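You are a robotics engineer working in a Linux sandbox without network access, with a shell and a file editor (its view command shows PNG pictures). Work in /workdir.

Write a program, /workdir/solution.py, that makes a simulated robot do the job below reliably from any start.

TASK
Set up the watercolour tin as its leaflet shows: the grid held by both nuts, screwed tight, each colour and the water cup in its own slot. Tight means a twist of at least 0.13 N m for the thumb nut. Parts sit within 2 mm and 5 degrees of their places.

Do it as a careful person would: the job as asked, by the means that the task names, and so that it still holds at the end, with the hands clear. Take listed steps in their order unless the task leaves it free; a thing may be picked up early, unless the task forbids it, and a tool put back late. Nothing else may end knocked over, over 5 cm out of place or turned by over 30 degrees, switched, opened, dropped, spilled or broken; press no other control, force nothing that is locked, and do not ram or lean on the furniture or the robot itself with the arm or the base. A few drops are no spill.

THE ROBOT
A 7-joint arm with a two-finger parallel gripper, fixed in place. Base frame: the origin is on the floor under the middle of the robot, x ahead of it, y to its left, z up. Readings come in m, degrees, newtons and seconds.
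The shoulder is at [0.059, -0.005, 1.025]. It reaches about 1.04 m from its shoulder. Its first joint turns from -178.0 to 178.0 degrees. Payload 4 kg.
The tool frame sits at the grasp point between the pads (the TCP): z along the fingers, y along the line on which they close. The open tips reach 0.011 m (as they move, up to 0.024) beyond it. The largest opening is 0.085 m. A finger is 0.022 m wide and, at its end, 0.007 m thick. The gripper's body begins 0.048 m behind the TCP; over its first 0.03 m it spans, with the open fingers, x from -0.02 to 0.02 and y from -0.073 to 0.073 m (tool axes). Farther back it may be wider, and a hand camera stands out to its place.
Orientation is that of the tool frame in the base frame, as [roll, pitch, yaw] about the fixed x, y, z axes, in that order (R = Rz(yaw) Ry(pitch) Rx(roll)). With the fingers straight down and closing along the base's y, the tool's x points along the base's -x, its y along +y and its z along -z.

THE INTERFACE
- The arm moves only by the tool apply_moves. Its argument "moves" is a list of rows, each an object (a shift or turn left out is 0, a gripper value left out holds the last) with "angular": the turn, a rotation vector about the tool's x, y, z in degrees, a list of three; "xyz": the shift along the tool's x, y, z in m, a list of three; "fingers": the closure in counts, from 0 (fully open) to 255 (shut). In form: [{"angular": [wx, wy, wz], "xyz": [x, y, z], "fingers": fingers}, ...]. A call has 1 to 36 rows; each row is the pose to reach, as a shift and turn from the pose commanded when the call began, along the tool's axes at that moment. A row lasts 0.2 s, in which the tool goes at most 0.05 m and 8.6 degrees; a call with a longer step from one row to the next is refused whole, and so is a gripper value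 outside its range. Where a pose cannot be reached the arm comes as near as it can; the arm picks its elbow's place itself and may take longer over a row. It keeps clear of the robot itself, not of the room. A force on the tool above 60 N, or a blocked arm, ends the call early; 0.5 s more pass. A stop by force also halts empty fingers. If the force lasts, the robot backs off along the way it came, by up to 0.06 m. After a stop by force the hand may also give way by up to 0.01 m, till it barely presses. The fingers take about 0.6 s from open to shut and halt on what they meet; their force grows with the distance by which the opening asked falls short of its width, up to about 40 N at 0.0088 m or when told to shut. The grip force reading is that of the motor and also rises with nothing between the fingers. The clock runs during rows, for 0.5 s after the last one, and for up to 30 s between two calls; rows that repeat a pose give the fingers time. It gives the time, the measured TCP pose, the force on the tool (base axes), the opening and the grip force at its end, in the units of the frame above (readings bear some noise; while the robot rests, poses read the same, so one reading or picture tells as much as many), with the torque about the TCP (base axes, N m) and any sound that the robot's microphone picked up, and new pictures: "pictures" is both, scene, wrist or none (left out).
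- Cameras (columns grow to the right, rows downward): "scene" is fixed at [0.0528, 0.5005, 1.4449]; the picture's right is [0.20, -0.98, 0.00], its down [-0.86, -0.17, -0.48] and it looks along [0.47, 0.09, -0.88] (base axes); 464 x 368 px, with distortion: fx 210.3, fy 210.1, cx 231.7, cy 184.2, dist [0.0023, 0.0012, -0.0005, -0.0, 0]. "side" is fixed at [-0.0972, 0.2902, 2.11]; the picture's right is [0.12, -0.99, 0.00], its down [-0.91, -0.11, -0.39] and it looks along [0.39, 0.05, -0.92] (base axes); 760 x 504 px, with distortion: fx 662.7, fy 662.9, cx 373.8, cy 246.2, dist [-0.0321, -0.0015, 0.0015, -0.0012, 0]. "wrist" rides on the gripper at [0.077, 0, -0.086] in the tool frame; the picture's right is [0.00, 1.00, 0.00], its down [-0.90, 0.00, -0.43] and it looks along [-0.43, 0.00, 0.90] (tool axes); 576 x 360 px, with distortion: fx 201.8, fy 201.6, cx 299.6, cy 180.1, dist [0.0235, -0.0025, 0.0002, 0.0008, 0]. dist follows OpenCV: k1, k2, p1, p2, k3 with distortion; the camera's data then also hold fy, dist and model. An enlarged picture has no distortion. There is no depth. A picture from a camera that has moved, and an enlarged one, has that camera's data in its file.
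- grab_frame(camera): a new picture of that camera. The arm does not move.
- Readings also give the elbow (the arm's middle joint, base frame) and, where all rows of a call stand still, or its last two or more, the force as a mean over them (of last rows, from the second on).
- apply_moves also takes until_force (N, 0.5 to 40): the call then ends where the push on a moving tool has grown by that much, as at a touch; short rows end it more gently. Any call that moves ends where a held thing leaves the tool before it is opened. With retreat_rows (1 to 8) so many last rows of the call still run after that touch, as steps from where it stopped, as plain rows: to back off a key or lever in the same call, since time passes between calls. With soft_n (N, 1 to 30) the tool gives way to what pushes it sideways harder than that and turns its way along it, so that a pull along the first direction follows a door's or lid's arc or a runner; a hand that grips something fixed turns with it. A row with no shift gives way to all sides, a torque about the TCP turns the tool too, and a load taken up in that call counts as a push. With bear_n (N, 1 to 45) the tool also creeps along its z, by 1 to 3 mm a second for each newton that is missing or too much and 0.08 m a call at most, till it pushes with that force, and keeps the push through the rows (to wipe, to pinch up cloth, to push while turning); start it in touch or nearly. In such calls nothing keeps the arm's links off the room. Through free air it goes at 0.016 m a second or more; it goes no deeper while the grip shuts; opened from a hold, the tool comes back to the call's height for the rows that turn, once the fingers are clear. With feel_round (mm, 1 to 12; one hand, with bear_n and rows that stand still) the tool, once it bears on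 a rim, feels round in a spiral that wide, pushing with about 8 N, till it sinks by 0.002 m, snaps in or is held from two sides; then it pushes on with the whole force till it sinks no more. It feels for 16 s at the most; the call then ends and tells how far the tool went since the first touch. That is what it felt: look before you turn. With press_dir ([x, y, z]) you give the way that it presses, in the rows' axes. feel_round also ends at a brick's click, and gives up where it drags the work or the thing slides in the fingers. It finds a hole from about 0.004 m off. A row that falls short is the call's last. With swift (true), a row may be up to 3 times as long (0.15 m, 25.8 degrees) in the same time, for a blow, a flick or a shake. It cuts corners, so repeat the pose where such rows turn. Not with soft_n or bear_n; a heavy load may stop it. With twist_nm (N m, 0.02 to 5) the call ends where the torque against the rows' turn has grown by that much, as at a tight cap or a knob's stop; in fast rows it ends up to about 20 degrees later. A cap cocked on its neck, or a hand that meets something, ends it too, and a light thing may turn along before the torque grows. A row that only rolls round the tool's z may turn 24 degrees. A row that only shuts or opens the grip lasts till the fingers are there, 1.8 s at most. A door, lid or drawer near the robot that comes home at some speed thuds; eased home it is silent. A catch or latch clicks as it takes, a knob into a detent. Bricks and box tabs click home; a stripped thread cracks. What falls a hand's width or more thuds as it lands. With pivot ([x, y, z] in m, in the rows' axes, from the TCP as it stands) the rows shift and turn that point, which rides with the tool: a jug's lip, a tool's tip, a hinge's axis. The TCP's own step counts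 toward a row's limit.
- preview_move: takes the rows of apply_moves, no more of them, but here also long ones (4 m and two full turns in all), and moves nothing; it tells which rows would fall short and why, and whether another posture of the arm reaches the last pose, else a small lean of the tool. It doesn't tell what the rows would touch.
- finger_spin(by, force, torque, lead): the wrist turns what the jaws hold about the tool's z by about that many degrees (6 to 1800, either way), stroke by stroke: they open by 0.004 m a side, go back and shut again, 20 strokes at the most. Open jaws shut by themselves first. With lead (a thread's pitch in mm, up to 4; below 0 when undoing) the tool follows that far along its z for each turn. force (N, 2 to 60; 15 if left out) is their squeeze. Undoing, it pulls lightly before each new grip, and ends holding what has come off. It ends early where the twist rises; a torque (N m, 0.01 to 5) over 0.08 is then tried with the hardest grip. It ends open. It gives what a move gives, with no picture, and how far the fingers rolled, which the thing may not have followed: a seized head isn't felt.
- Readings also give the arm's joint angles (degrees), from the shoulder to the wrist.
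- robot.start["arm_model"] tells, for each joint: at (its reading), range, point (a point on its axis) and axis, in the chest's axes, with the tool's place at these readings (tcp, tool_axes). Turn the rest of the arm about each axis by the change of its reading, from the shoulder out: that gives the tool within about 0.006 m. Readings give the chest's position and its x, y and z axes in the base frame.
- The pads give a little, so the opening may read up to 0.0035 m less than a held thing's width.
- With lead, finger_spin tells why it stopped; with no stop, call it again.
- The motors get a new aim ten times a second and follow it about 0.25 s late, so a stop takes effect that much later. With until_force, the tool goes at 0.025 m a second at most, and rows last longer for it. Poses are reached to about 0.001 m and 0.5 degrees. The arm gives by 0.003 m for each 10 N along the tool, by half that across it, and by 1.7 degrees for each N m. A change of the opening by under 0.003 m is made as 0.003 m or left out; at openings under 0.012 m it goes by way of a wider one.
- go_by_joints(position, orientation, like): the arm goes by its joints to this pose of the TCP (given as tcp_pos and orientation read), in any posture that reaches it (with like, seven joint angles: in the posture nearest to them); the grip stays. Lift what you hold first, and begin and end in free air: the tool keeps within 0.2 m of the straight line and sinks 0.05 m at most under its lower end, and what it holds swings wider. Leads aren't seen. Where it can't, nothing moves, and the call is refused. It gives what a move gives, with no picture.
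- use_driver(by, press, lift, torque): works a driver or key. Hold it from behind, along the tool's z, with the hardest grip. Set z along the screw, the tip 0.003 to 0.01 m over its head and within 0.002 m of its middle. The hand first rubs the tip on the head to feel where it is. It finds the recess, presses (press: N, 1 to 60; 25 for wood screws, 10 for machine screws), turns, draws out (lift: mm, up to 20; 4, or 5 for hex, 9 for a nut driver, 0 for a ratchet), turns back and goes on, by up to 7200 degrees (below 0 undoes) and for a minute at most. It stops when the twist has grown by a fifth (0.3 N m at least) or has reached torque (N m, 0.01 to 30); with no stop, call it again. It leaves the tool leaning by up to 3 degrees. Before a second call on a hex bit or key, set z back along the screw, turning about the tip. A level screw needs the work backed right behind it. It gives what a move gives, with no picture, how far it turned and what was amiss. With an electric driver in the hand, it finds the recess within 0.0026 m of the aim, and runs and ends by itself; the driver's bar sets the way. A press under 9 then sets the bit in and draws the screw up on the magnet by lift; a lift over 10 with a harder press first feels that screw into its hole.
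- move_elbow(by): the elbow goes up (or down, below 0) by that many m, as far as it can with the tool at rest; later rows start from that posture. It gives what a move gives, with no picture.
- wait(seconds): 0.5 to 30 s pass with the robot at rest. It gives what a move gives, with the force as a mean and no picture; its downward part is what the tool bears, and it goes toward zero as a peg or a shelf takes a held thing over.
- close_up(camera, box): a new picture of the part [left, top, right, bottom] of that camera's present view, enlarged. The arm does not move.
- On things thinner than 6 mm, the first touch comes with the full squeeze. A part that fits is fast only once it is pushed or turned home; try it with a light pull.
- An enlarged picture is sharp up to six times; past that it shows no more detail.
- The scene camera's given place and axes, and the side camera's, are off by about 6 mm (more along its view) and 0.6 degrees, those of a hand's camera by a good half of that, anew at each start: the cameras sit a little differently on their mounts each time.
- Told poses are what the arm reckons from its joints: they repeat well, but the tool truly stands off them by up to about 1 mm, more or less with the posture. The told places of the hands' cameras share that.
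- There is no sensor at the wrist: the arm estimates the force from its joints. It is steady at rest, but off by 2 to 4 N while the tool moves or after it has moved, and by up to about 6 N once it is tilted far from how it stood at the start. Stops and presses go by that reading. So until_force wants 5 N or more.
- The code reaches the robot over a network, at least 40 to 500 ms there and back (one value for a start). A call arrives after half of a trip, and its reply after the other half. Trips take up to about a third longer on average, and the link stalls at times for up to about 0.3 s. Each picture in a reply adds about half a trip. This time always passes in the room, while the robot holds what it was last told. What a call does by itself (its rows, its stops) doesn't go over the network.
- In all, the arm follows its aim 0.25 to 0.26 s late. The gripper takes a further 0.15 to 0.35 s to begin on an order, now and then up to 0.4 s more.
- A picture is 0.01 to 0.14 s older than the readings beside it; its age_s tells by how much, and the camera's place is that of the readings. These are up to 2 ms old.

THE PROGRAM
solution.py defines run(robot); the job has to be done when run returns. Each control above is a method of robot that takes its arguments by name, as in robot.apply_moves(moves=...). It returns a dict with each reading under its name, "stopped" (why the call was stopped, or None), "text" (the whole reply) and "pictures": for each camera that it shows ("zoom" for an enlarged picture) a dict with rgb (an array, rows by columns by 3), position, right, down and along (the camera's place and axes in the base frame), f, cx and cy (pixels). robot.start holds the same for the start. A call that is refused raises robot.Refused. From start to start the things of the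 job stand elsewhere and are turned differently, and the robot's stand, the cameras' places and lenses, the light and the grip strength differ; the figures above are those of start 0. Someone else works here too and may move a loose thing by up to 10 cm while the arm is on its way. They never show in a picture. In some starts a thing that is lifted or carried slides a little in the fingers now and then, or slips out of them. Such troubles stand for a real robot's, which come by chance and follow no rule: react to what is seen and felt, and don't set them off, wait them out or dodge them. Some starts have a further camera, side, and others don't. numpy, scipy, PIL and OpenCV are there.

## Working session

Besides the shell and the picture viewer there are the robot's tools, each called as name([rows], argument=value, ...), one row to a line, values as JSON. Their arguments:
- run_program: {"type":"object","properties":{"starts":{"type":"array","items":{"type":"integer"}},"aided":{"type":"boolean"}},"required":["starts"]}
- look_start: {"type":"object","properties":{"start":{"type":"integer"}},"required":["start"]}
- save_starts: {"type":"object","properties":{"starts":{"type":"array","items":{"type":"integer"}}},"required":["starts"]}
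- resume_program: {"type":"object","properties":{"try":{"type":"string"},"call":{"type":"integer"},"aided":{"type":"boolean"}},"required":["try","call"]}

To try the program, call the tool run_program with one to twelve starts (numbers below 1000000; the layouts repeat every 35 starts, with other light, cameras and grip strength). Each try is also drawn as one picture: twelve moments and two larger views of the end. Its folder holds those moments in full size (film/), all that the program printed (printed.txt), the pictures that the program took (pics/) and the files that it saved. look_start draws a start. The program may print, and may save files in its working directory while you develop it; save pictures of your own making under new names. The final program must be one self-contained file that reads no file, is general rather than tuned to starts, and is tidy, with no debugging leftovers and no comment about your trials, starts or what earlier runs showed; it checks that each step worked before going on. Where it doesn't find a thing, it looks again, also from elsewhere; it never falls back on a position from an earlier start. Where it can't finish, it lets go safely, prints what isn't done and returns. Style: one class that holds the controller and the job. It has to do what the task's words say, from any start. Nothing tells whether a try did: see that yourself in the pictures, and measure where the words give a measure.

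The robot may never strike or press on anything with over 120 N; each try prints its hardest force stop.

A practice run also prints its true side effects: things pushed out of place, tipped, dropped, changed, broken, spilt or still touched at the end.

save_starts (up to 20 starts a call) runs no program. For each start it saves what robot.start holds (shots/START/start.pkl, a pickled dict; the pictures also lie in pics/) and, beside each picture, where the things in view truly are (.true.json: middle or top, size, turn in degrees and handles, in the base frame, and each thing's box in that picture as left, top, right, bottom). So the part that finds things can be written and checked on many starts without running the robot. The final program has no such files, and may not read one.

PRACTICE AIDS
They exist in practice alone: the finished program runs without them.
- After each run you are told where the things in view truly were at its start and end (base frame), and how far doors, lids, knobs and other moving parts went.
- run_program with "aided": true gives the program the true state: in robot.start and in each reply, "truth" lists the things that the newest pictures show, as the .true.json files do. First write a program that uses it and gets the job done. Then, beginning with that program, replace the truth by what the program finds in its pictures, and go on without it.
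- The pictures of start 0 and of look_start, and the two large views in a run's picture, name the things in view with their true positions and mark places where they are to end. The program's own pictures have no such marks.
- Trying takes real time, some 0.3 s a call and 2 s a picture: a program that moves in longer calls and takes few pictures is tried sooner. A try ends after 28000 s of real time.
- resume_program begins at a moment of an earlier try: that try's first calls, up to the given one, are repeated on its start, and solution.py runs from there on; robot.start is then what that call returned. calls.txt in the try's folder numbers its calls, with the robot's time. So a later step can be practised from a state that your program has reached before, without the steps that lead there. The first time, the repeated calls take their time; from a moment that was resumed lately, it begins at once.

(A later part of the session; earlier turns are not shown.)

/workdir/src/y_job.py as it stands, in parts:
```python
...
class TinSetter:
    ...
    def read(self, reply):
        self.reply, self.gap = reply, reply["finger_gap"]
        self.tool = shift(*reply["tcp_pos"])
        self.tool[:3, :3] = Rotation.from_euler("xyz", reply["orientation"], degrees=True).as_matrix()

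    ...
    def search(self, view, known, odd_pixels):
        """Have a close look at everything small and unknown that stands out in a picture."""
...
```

run_program(starts=[9,63,52,21,18,24,3,11,15,64,32,34], aided=true)

```text
start 9: the program ran to its end; ended at 857 s after 333 calls; force stops 0; side effects: none; picture: runs/021_start9/film.png
truly, at the start (base frame, m): studio paint tin middle [0.44, 0.417, 0.749], turned -45.0 degrees; pan grid middle [0.236, 0.64, 0.76], turned -49.0 degrees; water cup middle [0.054, 0.567, 0.754], turned -63.0 degrees; yellow paint pan middle [0.608, 0.371, 0.751], turned 143.0 degrees; orange paint pan middle [0.75, 0.228, 0.757], turned 136.0 degrees; red paint pan middle [0.459, 0.563, 0.748], turned -138.0 degrees; pink paint pan middle [0.64, -0.015, 0.748], turned -88.0 degrees; purple paint pan middle [0.523, 0.504, 0.748], turned -126.0 degrees; blue paint pan middle [0.458, 0.171, 0.757], turned 5.0 degrees; teal paint pan middle [0.531, 0.258, 0.757], turned 135.0 degrees; green paint pan middle [0.755, 0.12, 0.748], turned -168.0 degrees; brown paint pan middle [0.7, 0.162, 0.757], turned -53.0 degrees; black paint pan middle [0.362, 0.296, 0.748], turned -93.0 degrees; thumb nut middle [0.165, 0.59, 0.756], turned 46.0 degrees; thumb nut middle [0.144, 0.462, 0.747], turned -36.0 degrees; grid board middle [0.211, 0.618, 0.744], turned -49.0 degrees
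truly, at the end (base frame, m): studio paint tin middle [0.44, 0.417, 0.749], turned -45.0 degrees; pan grid middle [0.44, 0.417, 0.755], turned -45.0 degrees; water cup middle [0.44, 0.416, 0.758], turned 135.0 degrees; yellow paint pan middle [0.416, 0.49, 0.752], turned -45.0 degrees; orange paint pan middle [0.44, 0.466, 0.752], turned 135.0 degrees; red paint pan middle [0.464, 0.442, 0.752], turned 135.0 degrees; pink paint pan middle [0.488, 0.418, 0.752], turned -45.0 degrees; purple paint pan middle [0.513, 0.393, 0.752], turned 135.0 degrees; blue paint pan middle [0.367, 0.44, 0.752], turned -45.0 degrees; teal paint pan middle [0.391, 0.416, 0.752], turned 135.0 degrees; green paint pan middle [0.415, 0.392, 0.752], turned 135.0 degrees; brown paint pan middle [0.439, 0.368, 0.752], turned -45.0 degrees; black paint pan middle [0.464, 0.344, 0.752], turned -45.0 degrees; thumb nut middle [0.516, 0.34, 0.757], turned -28.0 degrees; thumb nut middle [0.364, 0.493, 0.757], turned -57.0 degrees; pan board middle [0.624, 0.191, 0.744], turned -45.0 degrees
The tin is set up.
13 parts, worst 1.0 mm | sim 853 s, real 2121 s, cpu 41 s

start 63: the program ran to its end; ended at 1063 s after 403 calls; force stops 0; side effects: none; picture: runs/021_start63/film.png
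truly, at the start (base frame, m): studio paint tin middle [0.475, 0.311, 0.749], turned -45.0 degrees; pan grid middle [0.265, 0.526, 0.76], turned -48.0 degrees; water cup middle [0.094, 0.658, 0.754], turned 110.0 degrees; yellow paint pan middle [0.87, 0.208, 0.748], turned -179.0 degrees; orange paint pan middle [0.376, 0.226, 0.748], turned -33.0 degrees; red paint pan middle [0.782, -0.01, 0.748], turned -7.0 degrees; pink paint pan middle [0.765, 0.122, 0.757], turned 79.0 degrees; purple paint pan middle [0.611, -0.091, 0.748], turned 137.0 degrees; blue paint pan middle [0.637, 0.07, 0.757], turned 106.0 degrees; teal paint pan middle [0.68, 0.306, 0.748], turned 60.0 degrees; green paint pan middle [0.56, 0.179, 0.751], turned 55.0 degrees; brown paint pan middle [0.736, 0.056, 0.757], turned -53.0 degrees; black paint pan middle [0.571, 0.053, 0.757], turned -12.0 degrees; thumb nut middle [0.118, 0.463, 0.75], turned -45.0 degrees; thumb nut middle [0.254, 0.293, 0.747], turned -130.0 degrees; grid board middle [0.24, 0.504, 0.744], turned -48.0 degrees
truly, at the end (base frame, m): studio paint tin middle [0.475, 0.311, 0.749], turned -45.0 degrees; pan grid middle [0.476, 0.311, 0.755], turned -45.0 degrees; water cup middle [0.476, 0.312, 0.758], turned -45.0 degrees; yellow paint pan middle [0.452, 0.384, 0.752], turned -45.0 degrees; orange paint pan middle [0.476, 0.361, 0.752], turned -45.0 degrees; red paint pan middle [0.5, 0.337, 0.752], turned -45.0 degrees; pink paint pan middle [0.524, 0.312, 0.752], turned 135.0 degrees; purple paint pan middle [0.549, 0.288, 0.752], turned 135.0 degrees; blue paint pan middle [0.403, 0.335, 0.752], turned 134.0 degrees; teal paint pan middle [0.427, 0.311, 0.752], turned 135.0 degrees; green paint pan middle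 [0.451, 0.287, 0.752], turned -45.0 degrees; brown paint pan middle [0.475, 0.263, 0.752], turned -45.0 degrees; black paint pan middle [0.5, 0.239, 0.752], turned -45.0 degrees; thumb nut middle [0.552, 0.235, 0.757], turned 176.0 degrees; thumb nut middle [0.399, 0.388, 0.757], turned -147.0 degrees; pan board middle [0.659, 0.085, 0.744], turned -45.0 degrees
Setback at the teal pan: the pan slipped out of the fingers.
The tin is set up.
13 parts, worst 1.9 mm | sim 1057 s, real 2498 s, cpu 56 s

start 52: the program ran to its end; ended at 1679 s after 862 calls; force stops 0; side effects: none; picture: runs/021_start52/film.png
truly, at the start (base frame, m): studio paint tin middle [0.44, 0.346, 0.749], turned -45.0 degrees; pan grid middle [0.225, 0.572, 0.76], turned -42.0 degrees; water cup middle [0.029, 0.524, 0.754], turned 128.0 degrees; yellow paint pan middle [0.773, 0.287, 0.748], turned -180.0 degrees; orange paint pan middle [0.605, 0.163, 0.757], turned 4.0 degrees; red paint pan middle [0.78, 0.147, 0.757], turned 132.0 degrees; pink paint pan middle [0.345, 0.21, 0.748], turned 67.0 degrees; purple paint pan middle [0.772, 0.025, 0.748], turned 5.0 degrees; blue paint pan middle [0.541, 0.137, 0.757], turned -50.0 degrees; teal paint pan middle [0.593, 0.079, 0.757], turned -17.0 degrees; green paint pan middle [0.673, 0.207, 0.757], turned -48.0 degrees; brown paint pan middle [0.703, 0.081, 0.757], turned -48.0 degrees; black paint pan middle [0.465, 0.087, 0.757], turned 123.0 degrees; thumb nut middle [0.173, 0.421, 0.75], turned -38.0 degrees; thumb nut middle [0.306, 0.26, 0.747], turned 141.0 degrees; pan board middle [0.624, 0.103, 0.744], turned -40.0 degrees
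truly, at the end (base frame, m): studio paint tin middle [0.438, 0.345, 0.749], turned -46.0 degrees; pan grid middle [0.438, 0.345, 0.755], turned -46.0 degrees; water cup middle [0.438, 0.345, 0.758], turned -46.0 degrees; yellow paint pan middle [0.415, 0.419, 0.752], turned 134.0 degrees; orange paint pan middle [0.439, 0.394, 0.752], turned -46.0 degrees; red paint pan middle [0.463, 0.37, 0.752], turned 134.0 degrees; pink paint pan middle [0.487, 0.345, 0.752], turned 134.0 degrees; purple paint pan middle [0.511, 0.321, 0.752], turned -46.0 degrees; blue paint pan middle [0.365, 0.37, 0.752], turned -46.0 degrees; teal paint pan middle [0.389, 0.346, 0.752], turned -46.0 degrees; green paint pan middle [0.412, 0.321, 0.752], turned -46.0 degrees; brown paint pan middle [0.436, 0.297, 0.752], turned -46.0 degrees; black paint pan middle [0.46, 0.272, 0.752], turned 133.0 degrees; thumb nut middle [0.514, 0.267, 0.757], turned 145.0 degrees; thumb nut middle [0.363, 0.422, 0.757], turned 134.0 degrees; pan board middle [0.624, 0.103, 0.744], turned -40.0 degrees
Setback at the right nut: the right nut could not be taken upright.
Setback at the right nut: the right nut could not be taken upright.
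The tin is set up.
13 parts, worst 1.3 mm | sim 1677 s, real 3645 s, cpu 113 s

start 21: the program ran to its end; ended at 946 s after 398 calls; force stops 2, the hardest at 60 N; side effects: none; picture: runs/021_start21/film.png
truly, at the start (base frame, m): studio paint tin middle [0.298, 0.417, 0.749], turned -45.0 degrees; pan grid middle [0.081, 0.639, 0.76], turned -45.0 degrees; water cup middle [-0.103, 0.596, 0.751], turned -37.0 degrees; yellow paint pan middle [0.288, 0.236, 0.748], turned 130.0 degrees; orange paint pan middle [0.485, 0.327, 0.757], turned -171.0 degrees; red paint pan middle [0.56, 0.008, 0.748], turned 15.0 degrees; pink paint pan middle [0.439, 0.432, 0.748], turned -39.0 degrees; purple paint pan middle [0.084, 0.383, 0.748], turned -152.0 degrees; blue paint pan middle [0.333, 0.197, 0.757], turned 83.0 degrees; teal paint pan middle [0.407, 0.115, 0.757], turned -4.0 degrees; green paint pan middle [0.569, 0.099, 0.755], turned -163.0 degrees; brown paint pan middle [0.559, 0.162, 0.757], turned -53.0 degrees; black paint pan middle [0.378, 0.247, 0.757], turned -146.0 degrees; thumb nut middle [-0.026, 0.476, 0.747], turned 34.0 degrees; thumb nut middle [0.177, 0.34, 0.747], turned -162.0 degrees; pan board middle [0.482, 0.191, 0.744], turned -45.0 degrees
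truly, at the end (base frame, m): studio paint tin middle [0.41, 0.299, 0.77], turned -60.0 degrees; pan grid middle [0.41, 0.3, 0.776], turned -60.0 degrees; water cup middle [-0.103, 0.596, 0.751], turned -37.0 degrees; yellow paint pan middle [0.288, 0.236, 0.748], turned 130.0 degrees; orange paint pan middle [0.519, 0.289, 0.757], turned -171.0 degrees; red paint pan middle [0.56, 0.008, 0.748], turned 15.0 degrees; pink paint pan middle [0.444, 0.433, 0.748], turned -38.0 degrees; purple paint pan middle [0.084, 0.383, 0.748], turned -152.0 degrees; blue paint pan middle [0.333, 0.197, 0.757], turned 83.0 degrees; teal paint pan middle [0.407, 0.115, 0.757], turned -4.0 degrees; green paint pan middle [0.569, 0.099, 0.755], turned -163.0 degrees; brown paint pan middle [0.559, 0.162, 0.757], turned -53.0 degrees; black paint pan middle [0.378, 0.248, 0.759], turned -147.0 degrees; thumb nut middle [0.463, 0.208, 0.797], turned 5.0 degrees; thumb nut middle [0.357, 0.394, 0.765], turned 164.0 degrees; pan board middle [0.482, 0.191, 0.744], turned -45.0 degrees
Setback at the grid: the grid slipped out of the fingers.
Setback at the right nut: the nut is not where it was.
Setback at the right nut: the nut is not where it was.
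Setback at the right nut: the nut is not where it was.
Setback at the right nut: the arm did not get to where it was sent.
Setback at the right nut: the arm did not get to where it was sent.
Setback at the right nut: the nut is not where it was.
Setback at the right nut: the nut is not where it was.
Setback at the right nut: the arm did not get to where it was sent.
Not done: right nut, yellow pan, orange pan, red pan, pink pan, purple pan, blue pan, teal pan, green pan, brown pan, black pan, water cup
13 parts, worst 592.8 mm | sim 945 s, real 2331 s, cpu 191 s

start 18: the program ran to its end; ended at 1218 s after 407 calls; force stops 0; side effects: none; picture: runs/021_start18/film.png
truly, at the start (base frame, m): studio paint tin middle [0.437, 0.416, 0.749], turned -48.0 degrees; pan grid middle [0.223, 0.639, 0.76], turned -45.0 degrees; water cup middle [0.083, 0.522, 0.754], turned 29.0 degrees; yellow paint pan middle [0.568, 0.245, 0.757], turned 70.0 degrees; orange paint pan middle [0.281, 0.361, 0.748], turned 151.0 degrees; red paint pan middle [0.455, 0.21, 0.754], turned 7.0 degrees; pink paint pan middle [0.735, 0.312, 0.748], turned 63.0 degrees; purple paint pan middle [0.762, 0.079, 0.748], turned -22.0 degrees; blue paint pan middle [0.634, 0.233, 0.757], turned 150.0 degrees; teal paint pan middle [0.785, 0.388, 0.748], turned 152.0 degrees; green paint pan middle [0.493, 0.099, 0.751], turned -149.0 degrees; brown paint pan middle [0.7, 0.162, 0.757], turned -53.0 degrees; black paint pan middle [0.351, 0.302, 0.748], turned -110.0 degrees; thumb nut middle [0.182, 0.519, 0.756], turned -50.0 degrees; thumb nut middle [0.149, 0.475, 0.747], turned -132.0 degrees; pan board middle [0.624, 0.191, 0.744], turned -45.0 degrees
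truly, at the end (base frame, m): studio paint tin middle [0.44, 0.414, 0.749], turned -48.0 degrees; pan grid middle [0.44, 0.414, 0.755], turned -48.0 degrees; water cup middle [0.44, 0.414, 0.758], turned -48.0 degrees; yellow paint pan middle [0.421, 0.488, 0.752], turned 131.0 degrees; orange paint pan middle [0.443, 0.462, 0.752], turned 132.0 degrees; red paint pan middle [0.466, 0.437, 0.752], turned -48.0 degrees; pink paint pan middle [0.488, 0.412, 0.752], turned 132.0 degrees; purple paint pan middle [0.511, 0.386, 0.752], turned -48.0 degrees; blue paint pan middle [0.368, 0.441, 0.752], turned 132.0 degrees; teal paint pan middle [0.391, 0.416, 0.752], turned 132.0 degrees; green paint pan middle [0.413, 0.39, 0.752], turned 132.0 degrees; brown paint pan middle [0.437, 0.365, 0.752], turned -48.0 degrees; black paint pan middle [0.459, 0.34, 0.752], turned -48.0 degrees; thumb nut middle [0.367, 0.495, 0.757], turned -76.0 degrees; thumb nut middle [0.512, 0.334, 0.757], turned -167.0 degrees; pan board middle [0.624, 0.191, 0.744], turned -45.0 degrees
Setback at the grid: the grid slipped out of the fingers.
Setback at the grid: the grid slipped out of the fingers.
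Setback at the green pan: the pan slipped out of the fingers.
The tin is set up.
13 parts, worst 1.3 mm | sim 1204 s, real 2533 s, cpu 87 s

start 24: the program ran to its end; ended at 950 s after 342 calls; force stops 0; side effects: none; picture: runs/021_start24/film.png
truly, at the start (base frame, m): studio paint tin middle [0.404, 0.311, 0.749], turned -45.0 degrees; pan grid middle [0.196, 0.531, 0.76], turned -50.0 degrees; water cup middle [0.018, 0.48, 0.751], turned -68.0 degrees; yellow paint pan middle [0.725, 0.039, 0.755], turned -156.0 degrees; orange paint pan middle [0.694, -0.032, 0.748], turned 127.0 degrees; red paint pan middle [0.52, 0.164, 0.757], turned 55.0 degrees; pink paint pan middle [0.386, 0.118, 0.748], turned 38.0 degrees; purple paint pan middle [0.614, 0.201, 0.757], turned 147.0 degrees; blue paint pan middle [0.505, -0.054, 0.748], turned -160.0 degrees; teal paint pan middle [0.749, 0.285, 0.748], turned 163.0 degrees; green paint pan middle [0.744, 0.093, 0.757], turned 20.0 degrees; brown paint pan middle [0.665, 0.056, 0.757], turned -53.0 degrees; black paint pan middle [0.339, 0.192, 0.748], turned 62.0 degrees; thumb nut middle [0.16, 0.313, 0.747], turned -98.0 degrees; thumb nut middle [0.222, 0.296, 0.747], turned -16.0 degrees; pan board middle [0.588, 0.085, 0.744], turned -45.0 degrees
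truly, at the end (base frame, m): studio paint tin middle [0.403, 0.312, 0.749], turned -45.0 degrees; pan grid middle [0.404, 0.312, 0.755], turned -45.0 degrees; water cup middle [0.404, 0.312, 0.758], turned 135.0 degrees; yellow paint pan middle [0.38, 0.385, 0.752], turned 135.0 degrees; orange paint pan middle [0.404, 0.361, 0.752], turned 135.0 degrees; red paint pan middle [0.428, 0.337, 0.752], turned 135.0 degrees; pink paint pan middle [0.452, 0.313, 0.752], turned -45.0 degrees; purple paint pan middle [0.477, 0.289, 0.752], turned -45.0 degrees; blue paint pan middle [0.33, 0.336, 0.752], turned 135.0 degrees; teal paint pan middle [0.354, 0.312, 0.752], turned 135.0 degrees; green paint pan middle [0.379, 0.288, 0.752], turned -45.0 degrees; brown paint pan middle [0.403, 0.264, 0.752], turned -45.0 degrees; black paint pan middle [0.427, 0.24, 0.752], turned 135.0 degrees; thumb nut middle [0.48, 0.235, 0.757], turned -160.0 degrees; thumb nut middle [0.327, 0.388, 0.757], turned -41.0 degrees; watercolour tin leaflet middle [0.56, 0.491, 0.873], turned -50.0 degrees
The tin is set up.
13 parts, worst 1.3 mm | sim 943 s, real 2276 s, cpu 42 s

start 3: the program ran to its end; ended at 867 s after 315 calls; force stops 0; side effects: none; picture: runs/021_start3/film.png
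truly, at the start (base frame, m): studio paint tin middle [0.371, 0.479, 0.749], turned -44.0 degrees; pan grid middle [0.152, 0.709, 0.76], turned -45.0 degrees; water cup middle [-0.007, 0.672, 0.762], turned -134.0 degrees; yellow paint pan middle [0.685, 0.087, 0.748], turned -104.0 degrees; orange paint pan middle [0.531, 0.108, 0.757], turned 62.0 degrees; red paint pan middle [0.328, 0.328, 0.748], turned -165.0 degrees; pink paint pan middle [0.591, 0.352, 0.757], turned 35.0 degrees; purple paint pan middle [0.71, 0.475, 0.748], turned 169.0 degrees; blue paint pan middle [0.684, 0.249, 0.757], turned 130.0 degrees; teal paint pan middle [0.648, 0.307, 0.757], turned 134.0 degrees; green paint pan middle [0.272, 0.375, 0.748], turned 127.0 degrees; brown paint pan middle [0.63, 0.232, 0.757], turned -53.0 degrees; black paint pan middle [0.541, 0.237, 0.757], turned 85.0 degrees; thumb nut middle [0.003, 0.586, 0.747], turned -65.0 degrees; thumb nut middle [0.183, 0.545, 0.756], turned -103.0 degrees; pan board middle [0.553, 0.262, 0.744], turned -45.0 degrees
truly, at the end (base frame, m): studio paint tin middle [0.372, 0.48, 0.749], turned -44.0 degrees; pan grid middle [0.372, 0.48, 0.755], turned -44.0 degrees; water cup middle [0.373, 0.48, 0.758], turned 137.0 degrees; yellow paint pan middle [0.347, 0.552, 0.752], turned -44.0 degrees; orange paint pan middle [0.372, 0.529, 0.752], turned 136.0 degrees; red paint pan middle [0.396, 0.505, 0.752], turned 136.0 degrees; pink paint pan middle [0.421, 0.482, 0.752], turned -43.0 degrees; purple paint pan middle [0.446, 0.458, 0.752], turned 136.0 degrees; blue paint pan middle [0.299, 0.502, 0.752], turned 136.0 degrees; teal paint pan middle [0.324, 0.478, 0.752], turned 136.0 degrees; green paint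 pan middle [0.348, 0.455, 0.752], turned 136.0 degrees; brown paint pan middle [0.373, 0.431, 0.752], turned -44.0 degrees; black paint pan middle [0.398, 0.408, 0.752], turned 136.0 degrees; thumb nut middle [0.451, 0.405, 0.757], turned -90.0 degrees; thumb nut middle [0.294, 0.554, 0.757], turned -130.0 degrees; watercolour tin leaflet middle [0.543, 0.666, 0.873], turned -45.0 degrees
The tin is set up.
13 parts, worst 1.5 mm | sim 862 s, real 2038 s, cpu 40 s

start 11: the program ran to its end; ended at 901 s after 349 calls; force stops 0; side effects: none; picture: runs/021_start11/film.png
truly, at the start (base frame, m): studio paint tin middle [0.474, 0.377, 0.749], turned -50.0 degrees; pan grid middle [0.258, 0.603, 0.76], turned -45.0 degrees; water cup middle [0.119, 0.591, 0.763], turned 73.0 degrees; yellow paint pan middle [0.912, 0.173, 0.748], turned 150.0 degrees; orange paint pan middle [0.648, 0.27, 0.757], turned -112.0 degrees; red paint pan middle [0.545, 0.039, 0.748], turned 47.0 degrees; pink paint pan middle [0.71, -0.041, 0.748], turned -137.0 degrees; purple paint pan middle [0.539, 0.476, 0.748], turned 53.0 degrees; blue paint pan middle [0.598, 0.15, 0.757], turned -126.0 degrees; teal paint pan middle [0.587, 0.004, 0.748], turned 48.0 degrees; green paint pan middle [0.416, 0.244, 0.748], turned 175.0 degrees; brown paint pan middle [0.736, 0.126, 0.757], turned -53.0 degrees; black paint pan middle [0.849, 0.093, 0.748], turned 7.0 degrees; thumb nut middle [0.192, 0.405, 0.747], turned -164.0 degrees; thumb nut middle [0.307, 0.309, 0.747], turned 39.0 degrees; grid board middle [0.235, 0.58, 0.744], turned -45.0 degrees
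truly, at the end (base frame, m): studio paint tin middle [0.475, 0.377, 0.749], turned -50.0 degrees; pan grid middle [0.475, 0.377, 0.755], turned -50.0 degrees; water cup middle [0.475, 0.376, 0.758], turned -50.0 degrees; yellow paint pan middle [0.458, 0.452, 0.752], turned -50.0 degrees; orange paint pan middle [0.479, 0.426, 0.752], turned -50.0 degrees; red paint pan middle [0.502, 0.399, 0.752], turned 130.0 degrees; pink paint pan middle [0.524, 0.373, 0.752], turned -50.0 degrees; purple paint pan middle [0.546, 0.347, 0.752], turned 130.0 degrees; blue paint pan middle [0.405, 0.406, 0.752], turned -50.0 degrees; teal paint pan middle [0.426, 0.38, 0.752], turned 130.0 degrees; green paint pan middle [0.448, 0.354, 0.752], turned 130.0 degrees; brown paint pan middle [0.47, 0.328, 0.752], turned -50.0 degrees; black paint pan middle [0.492, 0.302, 0.752], turned -50.0 degrees; thumb nut middle [0.544, 0.294, 0.757], turned 179.0 degrees; thumb nut middle [0.405, 0.459, 0.757], turned 15.0 degrees; pan board middle [0.659, 0.156, 0.744], turned -45.0 degrees
Setback at the blue pan: the pan is not where it was.
The tin is set up.
13 parts, worst 1.2 mm | sim 898 s, real 2111 s, cpu 50 s

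start 15: the program ran to its end; ended at 1074 s after 431 calls; force stops 0; side effects: none; picture: runs/021_start15/film.png
truly, at the start (base frame, m): studio paint tin middle [0.44, 0.346, 0.749], turned -45.0 degrees; pan grid middle [0.223, 0.568, 0.76], turned -45.0 degrees; water cup middle [0.036, 0.631, 0.754], turned -111.0 degrees; yellow paint pan middle [0.357, 0.258, 0.748], turned -67.0 degrees; orange paint pan middle [0.686, -0.015, 0.752], turned 169.0 degrees; red paint pan middle [0.435, 0.148, 0.748], turned 146.0 degrees; pink paint pan middle [0.646, -0.073, 0.748], turned -118.0 degrees; purple paint pan middle [0.751, 0.021, 0.748], turned 63.0 degrees; blue paint pan middle [0.816, 0.254, 0.748], turned -131.0 degrees; teal paint pan middle [0.612, 0.232, 0.757], turned 120.0 degrees; green paint pan middle [0.753, 0.125, 0.757], turned 23.0 degrees; brown paint pan middle [0.7, 0.091, 0.757], turned -53.0 degrees; black paint pan middle [0.595, 0.112, 0.757], turned 143.0 degrees; thumb nut middle [0.111, 0.438, 0.747], turned -60.0 degrees; thumb nut middle [0.269, 0.357, 0.747], turned 107.0 degrees; grid board middle [0.199, 0.544, 0.744], turned -45.0 degrees
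truly, at the end (base frame, m): studio paint tin middle [0.44, 0.346, 0.749], turned -45.0 degrees; pan grid middle [0.44, 0.346, 0.755], turned -45.0 degrees; water cup middle [0.441, 0.346, 0.758], turned 135.0 degrees; yellow paint pan middle [0.416, 0.419, 0.752], turned -45.0 degrees; orange paint pan middle [0.441, 0.395, 0.752], turned -45.0 degrees; red paint pan middle [0.465, 0.371, 0.752], turned 135.0 degrees; pink paint pan middle [0.489, 0.347, 0.752], turned -45.0 degrees; purple paint pan middle [0.513, 0.323, 0.752], turned 135.0 degrees; blue paint pan middle [0.367, 0.369, 0.752], turned -45.0 degrees; teal paint pan middle [0.392, 0.345, 0.752], turned 136.0 degrees; green paint pan middle [0.415, 0.322, 0.752], turned -45.0 degrees; brown paint pan middle [0.44, 0.298, 0.752], turned -45.0 degrees; black paint pan middle [0.464, 0.274, 0.752], turned 136.0 degrees; thumb nut middle [0.517, 0.27, 0.757], turned -117.0 degrees; thumb nut middle [0.364, 0.422, 0.757], turned 93.0 degrees; pan board middle [0.624, 0.12, 0.744], turned -45.0 degrees
Setback at the blue pan: the pan slipped out of the fingers.
Setback at the blue pan: the pan slipped out of the fingers.
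Setback at the water cup: the cup slipped out of the fingers.
The tin is set up.
13 parts, worst 1.2 mm | sim 1067 s, real 2413 s, cpu 83 s

start 64: the program ran to its end; ended at 857 s after 327 calls; force stops 0; side effects: none; picture: runs/021_start64/film.png
truly, at the start (base frame, m): studio paint tin middle [0.508, 0.188, 0.749], turned -93.0 degrees; pan grid middle [0.518, 0.503, 0.76], turned -88.0 degrees; water cup middle [0.377, 0.598, 0.762], turned -166.0 degrees; yellow paint pan middle [0.699, -0.208, 0.748], turned 175.0 degrees; orange paint pan middle [0.398, 0.027, 0.754], turned 2.0 degrees; red paint pan middle [0.349, 0.081, 0.748], turned 107.0 degrees; pink paint pan middle [0.361, -0.299, 0.748], turned -2.0 degrees; purple paint pan middle [0.653, -0.076, 0.748], turned 151.0 degrees; blue paint pan middle [0.56, -0.217, 0.757], turned 165.0 degrees; teal paint pan middle [0.536, -0.095, 0.757], turned 31.0 degrees; green paint pan middle [0.382, 0.192, 0.748], turned 78.0 degrees; brown paint pan middle [0.51, -0.181, 0.757], turned -98.0 degrees; black paint pan middle [0.372, 0.282, 0.748], turned -151.0 degrees; thumb nut middle [0.343, 0.462, 0.747], turned -97.0 degrees; thumb nut middle [0.342, 0.368, 0.747], turned -150.0 degrees; pan board middle [0.476, -0.106, 0.744], turned -90.0 degrees
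truly, at the end (base frame, m): studio paint tin middle [0.507, 0.189, 0.749], turned -94.0 degrees; pan grid middle [0.507, 0.189, 0.755], turned -93.0 degrees; water cup middle [0.507, 0.188, 0.758], turned 87.0 degrees; yellow paint pan middle [0.545, 0.255, 0.752], turned 87.0 degrees; orange paint pan middle [0.543, 0.221, 0.752], turned 87.0 degrees; red paint pan middle [0.542, 0.186, 0.752], turned 86.0 degrees; pink paint pan middle [0.54, 0.153, 0.752], turned 87.0 degrees; purple paint pan middle [0.538, 0.118, 0.752], turned -93.0 degrees; blue paint pan middle [0.475, 0.259, 0.752], turned 87.0 degrees; teal paint pan middle [0.474, 0.225, 0.752], turned 87.0 degrees; green paint pan middle [0.472, 0.19, 0.752], turned 87.0 degrees; brown paint pan middle [0.47, 0.156, 0.752], turned -94.0 degrees; black paint pan middle [0.468, 0.122, 0.752], turned -93.0 degrees; thumb nut middle [0.5, 0.081, 0.757], turned -139.0 degrees; thumb nut middle [0.514, 0.297, 0.757], turned 174.0 degrees; watercolour tin leaflet middle [0.757, 0.211, 0.873], turned -86.0 degrees
Setback at the grid: the grid is not where it was.
The tin is set up.
13 parts, worst 1.9 mm | sim 853 s, real 2110 s, cpu 53 s

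start 32: the program ran to its end; ended at 1071 s after 422 calls; force stops 0; side effects: none; picture: runs/021_start32/film.png
truly, at the start (base frame, m): studio paint tin middle [0.29, 0.498, 0.749], turned -45.0 degrees; pan grid middle [0.079, 0.72, 0.76], turned -47.0 degrees; water cup middle [-0.106, 0.659, 0.754], turned -9.0 degrees; yellow paint pan middle [0.604, 0.075, 0.748], turned 19.0 degrees; orange paint pan middle [0.429, 0.083, 0.748], turned 36.0 degrees; red paint pan middle [0.655, 0.218, 0.748], turned 75.0 degrees; pink paint pan middle [0.376, 0.226, 0.757], turned 129.0 degrees; purple paint pan middle [0.615, 0.145, 0.748], turned -170.0 degrees; blue paint pan middle [0.606, 0.391, 0.748], turned 73.0 degrees; teal paint pan middle [0.657, 0.431, 0.748], turned 31.0 degrees; green paint pan middle [0.449, 0.354, 0.757], turned 30.0 degrees; brown paint pan middle [0.559, 0.232, 0.757], turned -53.0 degrees; black paint pan middle [0.32, 0.302, 0.751], turned -52.0 degrees; thumb nut middle [-0.054, 0.617, 0.747], turned 72.0 degrees; thumb nut middle [0.112, 0.486, 0.747], turned -9.0 degrees; pan board middle [0.482, 0.262, 0.744], turned -45.0 degrees
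truly, at the end (base frame, m): studio paint tin middle [0.289, 0.499, 0.749], turned -44.0 degrees; pan grid middle [0.289, 0.499, 0.755], turned -45.0 degrees; water cup middle [0.29, 0.499, 0.758], turned -45.0 degrees; yellow paint pan middle [0.265, 0.572, 0.752], turned -45.0 degrees; orange paint pan middle [0.289, 0.548, 0.752], turned -45.0 degrees; red paint pan middle [0.313, 0.524, 0.752], turned 135.0 degrees; pink paint pan middle [0.339, 0.5, 0.752], turned 135.0 degrees; purple paint pan middle [0.363, 0.476, 0.752], turned 135.0 degrees; blue paint pan middle [0.216, 0.522, 0.752], turned 135.0 degrees; teal paint pan middle [0.24, 0.498, 0.752], turned 135.0 degrees; green paint pan middle [0.265, 0.474, 0.752], turned -44.0 degrees; brown paint pan middle [0.289, 0.451, 0.752], turned -45.0 degrees; black paint pan middle [0.313, 0.427, 0.752], turned -45.0 degrees; thumb nut middle [0.366, 0.423, 0.757], turned -136.0 degrees; thumb nut middle [0.212, 0.575, 0.757], turned -47.0 degrees; pan board middle [0.482, 0.262, 0.744], turned -45.0 degrees
Setback at the right nut: the right nut sits askew in the fingers.
Setback at the orange pan: the pan slipped out of the fingers.
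Setback at the black pan: the arm did not get to where it was sent.
The tin is set up.
13 parts, worst 1.4 mm | sim 1065 s, real 2483 s, cpu 84 s

start 34: the program ran to its end; ended at 933 s after 389 calls; force stops 0; side effects: none; picture: runs/021_start34/film.png
truly, at the start (base frame, m): studio paint tin middle [0.404, 0.382, 0.749], turned -45.0 degrees; pan grid middle [0.191, 0.607, 0.76], turned -47.0 degrees; water cup middle [0.004, 0.701, 0.754], turned 96.0 degrees; yellow paint pan middle [0.576, 0.26, 0.757], turned -146.0 degrees; orange paint pan middle [0.339, 0.182, 0.748], turned -164.0 degrees; red paint pan middle [0.441, 0.193, 0.754], turned 78.0 degrees; pink paint pan middle [0.239, 0.319, 0.748], turned 109.0 degrees; purple paint pan middle [0.512, 0.018, 0.748], turned 38.0 degrees; blue paint pan middle [0.753, 0.34, 0.748], turned 69.0 degrees; teal paint pan middle [0.705, 0.2, 0.757], turned -66.0 degrees; green paint pan middle [0.711, 0.085, 0.748], turned -40.0 degrees; brown paint pan middle [0.665, 0.126, 0.757], turned -53.0 degrees; black paint pan middle [0.301, 0.298, 0.748], turned 174.0 degrees; thumb nut middle [0.064, 0.477, 0.747], turned 144.0 degrees; thumb nut middle [0.216, 0.37, 0.747], turned 140.0 degrees; grid board middle [0.167, 0.585, 0.744], turned -47.0 degrees
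truly, at the end (base frame, m): studio paint tin middle [0.405, 0.38, 0.749], turned -45.0 degrees; pan grid middle [0.406, 0.38, 0.755], turned -45.0 degrees; water cup middle [0.406, 0.38, 0.758], turned -45.0 degrees; yellow paint pan middle [0.382, 0.453, 0.752], turned 135.0 degrees; orange paint pan middle [0.406, 0.43, 0.752], turned 135.0 degrees; red paint pan middle [0.43, 0.405, 0.752], turned 135.0 degrees; pink paint pan middle [0.454, 0.381, 0.752], turned 135.0 degrees; purple paint pan middle [0.479, 0.357, 0.752], turned -45.0 degrees; blue paint pan middle [0.333, 0.404, 0.752], turned -45.0 degrees; teal paint pan middle [0.357, 0.38, 0.752], turned -45.0 degrees; green paint pan middle [0.381, 0.356, 0.752], turned 135.0 degrees; brown paint pan middle [0.405, 0.332, 0.752], turned -45.0 degrees; black paint pan middle [0.43, 0.308, 0.752], turned 135.0 degrees; thumb nut middle [0.482, 0.304, 0.757], turned 46.0 degrees; thumb nut middle [0.329, 0.456, 0.757], turned 129.0 degrees; pan board middle [0.588, 0.156, 0.744], turned -45.0 degrees
Setback at the right nut: the fingers missed the nut.
The tin is set up.
13 parts, worst 1.9 mm | sim 931 s, real 2212 s, cpu 81 s
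```

```bash
cd /workdir; grep -n 'done left nut' runs/021_start21/log.txt; awk '/done left nut/{f=1} f' runs/021_start21/log.txt | grep -v ' grid score\|sighting\|search' | cut -c1-175 | head -50; grep -n 'force' runs/021_start21/moves.txt | grep -v 'until_force\|finger_spin' | cut -c1-330 | head
```

```text
76:127 426s done left nut
127 426s done left nut
129 431s observe nut score 0.95 tilt 1 moved [ 0.13 -0.8  -2.05] low 739.0  v065
132 439s pinch nut final cost -10 open 0.036 gap 0.0220 f 22 lean/roll [ 1. -0.  0.] -63.0 err [-0.08 -0.23 -0.8  -0.05 -0.   -0.14]
136 446s hold score 0.99 pos [-0.45  0.04 21.78] change [-0.53  0.04  0.11] [-0.48 -0.87  0.42] v066
137 449s error [ 0.34  0.17  9.29 -1.17 -0.11 51.01] F [-0.1, 0.6, -0.7] 
138 450s error [ 0.09  0.11  6.59 -1.12 -0.01 51.01] F [-1.4, 1.1, 1.0] stopped
139 468s error [ 0.06  0.35  2.09 -1.17  0.12 51.11] F [-5.2, 0.5, 8.1] 
145 481s set_down nut tilt 179 low 778.8
147 484s observe nut score 0.14 tilt 98 moved [11.59 -7.39  4.76] low 746.6  v068
147 484s trouble !!! right nut the nut is not where it was | None
149 489s map boards 2 [('tin', 0.39), ('grid', 0.17), ('leaflet', 0.71)] v069
198 579s observe nut score 0.40 tilt 21 moved [-14.51  -0.26  -4.49] low 749.7  v108
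198 579s trouble !!! right nut the nut is not where it was | None
200 583s map boards 2 [('tin', 0.48), ('grid', 0.35), ('leaflet', 0.63)] v109
245 670s observe nut score 0.19 tilt 89 moved [11.3   4.72 -3.64] low 748.3  v144
245 670s trouble !!! right nut the nut is not where it was | None
247 674s map boards 2 [('tin', 0.52), ('grid', 0.37), ('leaflet', 0.64)] v145
266 716s trouble !!! right nut the arm did not get to where it was sent | stopped in row 4: the force on the tool passed its limit at 60 N (the readings are from after the sto
267 720s trouble !!! right nut the arm did not get to where it was sent | None
269 722s map boards 2 [('tin', 0.46), ('grid', 0.35), ('leaflet', 0.52)] v158
323 813s observe nut score 0.21 tilt 108 moved [11.55 -3.35  4.28] low 754.7  v202
323 813s trouble !!! right nut the nut is not where it was | None
325 817s map boards 2 [('tin', 0.48), ('grid', 0.33), ('leaflet', 0.55)] v203
377 907s observe nut score 0.21 tilt 109 moved [ -3.57 -13.14   3.84] low 754.5  v245
377 907s trouble !!! right nut the nut is not where it was | None
379 911s map boards 2 [('tin', 0.51), ('grid', 0.37), ('leaflet', 0.55)] v246
396 943s trouble !!! right nut the arm did not get to where it was sent | stopped in row 4: the force on the tool passed its limit at 60 N (the readings are from after the sto
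116:266 apply_moves 5 [59.86 30.16 24.02] 0 {} | t 716.1 [0.6057, -0.0311, 1.0138] [178.3, -22.7, 30.9] F [-0.6, 4.2, 1.0] T [-0.53, 0.18, -0.09] gap 0.0847 0.1 q [-25  23 -20  90  -7  50  42] stopped in row 4: the force on the tool passed its limit at 60 N (the readings are from after the stop); the commanded pose is now the me
145:396 apply_moves 5 [59.93 29.92 25.55] 0 {} | t 943.3 [0.6048, -0.0329, 1.0168] [178.6, -23.4, 29.0] F [-3.1, 2.3, 1.7] T [-0.15, -0.29, -0.09] gap 0.0851 0.0 q [ 22  26  50  92 -43  60  69] stopped in row 4: the force on the tool passed its limit at 60 N (the readings are from after the stop); the commanded pose is now the m
```

View /workdir/runs/021_start21/film.png

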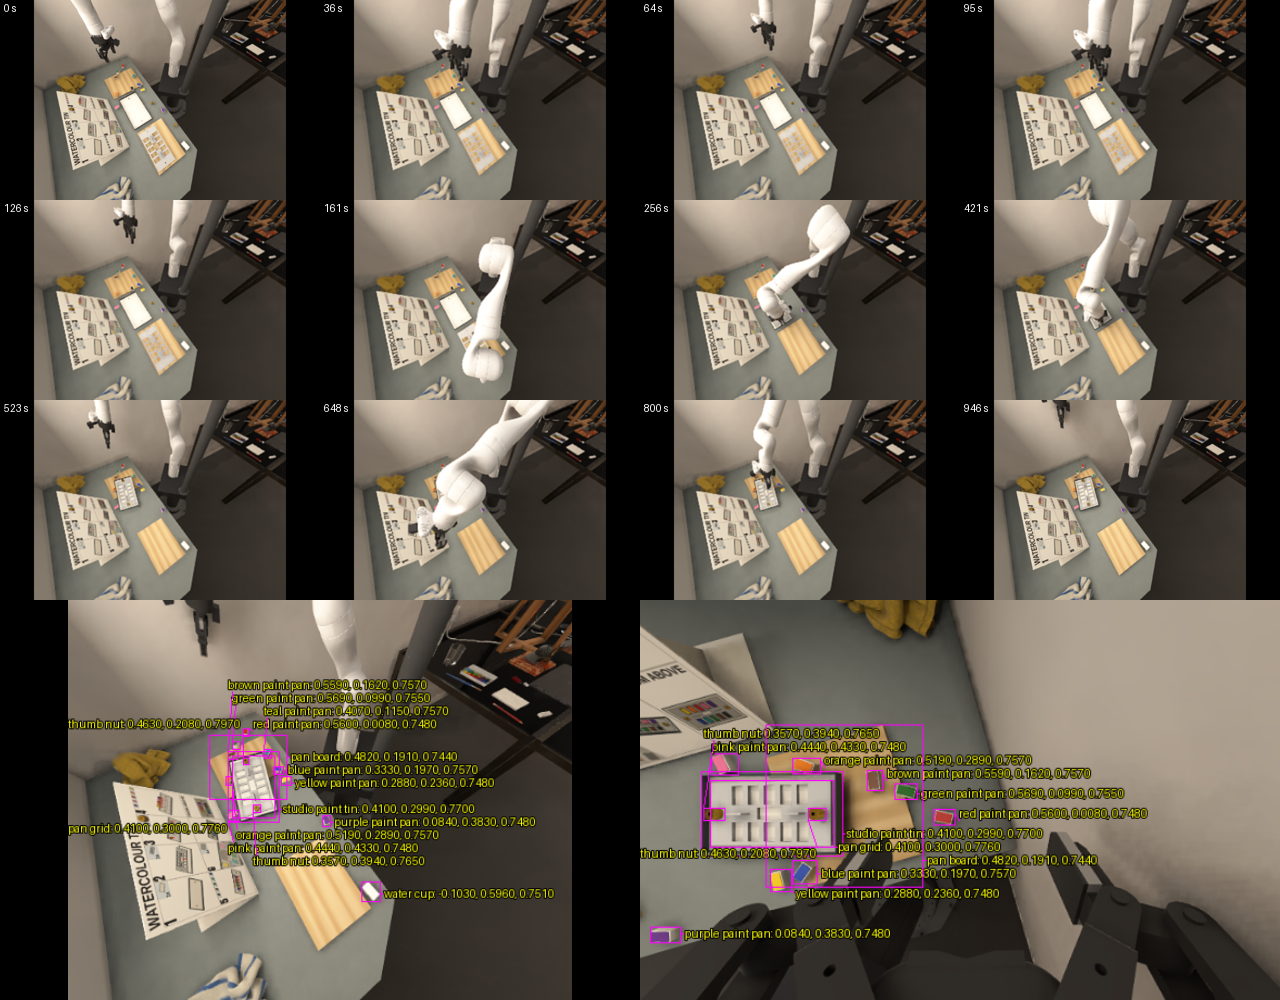

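```bash
cd /workdir && sed -n '/^13[89] /p;/^14[0-5] /p' runs/021_start21/moves.txt | cut -c1-520; python3 - <<'E'
import glob,re
for d in sorted(glob.glob('/workdir/runs/02[01]_start*')):
    L=open(d+'/log.txt').read().split('\n'); out=[]
    for i,l in enumerate(L):
        m=re.search(r'error \[(.*?)\] F \[(.*?)\]',l)
        if m and 8.3<float(m[1].split()[2])<9.8 and 'error' in L[i+1] and any('pinch nut' in x for x in L[i-6:i]):
            seq=[]
            for k in (1,2):
                m=re.search(r'error \[(.*?)\] F \[(.*?)\]',L[i+k])
                if m: seq.append('%s(%s)'%(m[1].split()[2],m[2].split()[2]))
            nxt=L[i+1+len(seq)].split()[2]
            h=next((re.search(r'score \S+ \[(.*?)\]',x)[1].split()[2] for x in L[i+2:i+7] if ' placed ' in x),'')
            out.append(' '.join(seq)+' '+nxt[:4]+' '+h)
    print(d[-11:],' | '.join(out))
E
```

```text
138 apply_moves 5 [-0.2  -0.32  9.29]  {'until_force': 6} | t 450.4 [0.3749, 0.3417, 0.7841] [-180.0, 0.1, 45.8] F [-1.4, 1.1, 1.0] T [-0.21, -0.23, -0.21] gap 0.0217 16.6 q [ 43  41  -7 102   8  38  -8] stopped in row 3: the force on the tool changed by as much as was asked; the commanded pose now lies on the row's line, as far along as the tool got ["stopped in row 3: the force on the tool changed by as much as was asked; the commanded pose now lies on the row's line, as far along as the tool got"]
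139 apply_moves 3 [0. 0. 0.]  {'bear_n': 8, 'feel_round': 2} | t 468.0 [0.3751, 0.3419, 0.7796] [-179.9, 0.2, 45.9] F [-5.2, 0.5, 8.1] T [-0.07, -0.11, 0.13] gap 0.0203 16.3 q [ 42  42  -7 102   8  37  -8]  ['the tool went since the first touch: [0.0002, 0.0002, -0.004]']
140 apply_moves 5 [ -0.14  -0.07 -40.  ]  {} | t 469.9 [0.3755, 0.3417, 0.8157] [179.7, 0.3, 45.8] F [-2.6, 2.5, -6.2] T [-0.22, -0.17, -0.12] gap 0.0217 18.6 q [ 42  38  -7 100   7  42  -8]  []
141 apply_moves 7 [-33.75 157.54   6.11]  {} | t 472.4 [0.4648, 0.2074, 0.8126] [-179.8, -0.9, 27.5] F [-2.8, 2.2, 2.8] T [-0.17, -0.28, -0.1] gap 0.0206 16.9 q [ 24  36  -4 104   3  39  -2]  []
142 apply_moves 7 [-0.28 -0.05 31.01]  {'until_force': 8} | t 474.2 [0.4652, 0.2056, 0.8083] [-179.9, -0.8, 27.6] F [-0.5, 1.0, 2.1] T [-0.34, -0.08, 0.03] gap 0.0206 16.3 q [ 24  37  -4 104   4  38  -2] stopped in row 4: the force on the tool changed by as much as was asked; the commanded pose now lies on the row's line, as far along as the tool got ["stopped in row 4: the force on the tool changed by as much as was asked; the commanded pose now lies on the row's line, as far along as the tool got"]
143 apply_moves 17 [ 0.22 -1.88 33.72]  {'until_force': 6} | t 476.0 [0.4655, 0.207, 0.8077] [179.8, -1.0, 27.5] F [-1.3, -0.4, -0.7] T [-0.15, -0.36, -0.07] gap 0.0203 16.1 q [ 25  37  -4 104   4  38  -3] stopped in row 4: the force on the tool changed by as much as was asked; the commanded pose now lies on the row's line, as far along as the tool got ["stopped in row 4: the force on the tool changed by as much as was asked; the commanded pose now lies on the row's line, as far along as the tool got"]
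144 apply_moves 3 [0. 0. 0.] 159 {} | t 478.8 [0.4644, 0.2071, 0.8096] [179.3, -1.0, 27.5] F [-1.9, 2.0, 0.3] T [-0.27, -0.33, -0.06] gap 0.0325 0.2 q [ 25  37  -3 104   4  38  -4]  []
145 apply_moves 5 [  0.   0. -55.]  {} | t 480.8 [0.4631, 0.2069, 0.861] [-179.9, -1.2, 27.5] F [-3.4, 1.4, -1.6] T [-0.18, -0.47, -0.06] gap 0.0318 0.0 q [ 24  31  -4 102   3  46  -2]  []
020_start16 5.62(0.7) spin 3.64 | 5.33(1.3) spin 3.33
020_start18 5.81(-0.2) spin 3.86 | 5.33(0.0) spin 3.28
020_start21 6.51(0.9) 5.21(6.4) spin 3.76 | 5.63(0.8) spin 3.5
020_start24 5.78(1.8) spin 3.7 | 4.93(1.3) spin 3.22
020_start28 5.53(1.5) spin 3.67 | 5.(1.5) spin 3.34
020_start43 -0.3(-0.2) set_  | 6.08(0.9) spin 3.77 | 5.16(-0.4) spin 2.91
020_start52 5.36(1.2) spin 3.59 | 7.21(0.6) -0.49(0.3) set_ 
/020_start6 5.91(-0.9) spin 4.33 | 5.73(-0.4) spin 3.45
020_start63 4.71(2.9) spin 3.52 | 5.45(2.3) spin 3.14
020_start78 5.67(1.6) spin 3.67 | 4.77(-0.2) spin 2.73
/020_start9 5.97(0.2) spin 3.79 | 4.06(4.3) spin 2.98
020_start98 5.51(2.8) spin 3.93 | 5.24(0.8) spin 3.4
021_start11 4.96(1.3) spin 3.6
021_start15 5.37(0.8) spin 3.97 | 5.46(-0.4) spin 3.38
021_start18 6.01(1.0) spin 3.58 | 5.42(1.0) spin 3.22
021_start21 6.17(0.4) spin 3.92 | 6.59(1.0) 2.09(8.1) set_ 
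021_start24 5.65(2.5) spin 3.53 | 5.14(-2.7) spin 2.93
/021_start3 5.24(1.2) spin 3.05
021_start32 5.54(-0.5) spin 3.54 | 4.85(-1.3) spin 2.62
021_start34 5.59(0.1) spin 3.84 | 5.97(-0.5) spin 3.13
021_start52 5.22(1.2) spin 3.85 | 7.23(-0.5) -0.77(-1.7) set_  | 5.09(-5.1) spin 3.87
021_start63 5.(1.2) spin 3.58 | 5.34(2.3) spin 3.28
021_start64 5.84(-2.1) spin 3.8 | 5.57(0.6) spin 3.32
/021_start9 5.21(0.8) spin 3.84 | 5.01(0.2) spin 2.83
```

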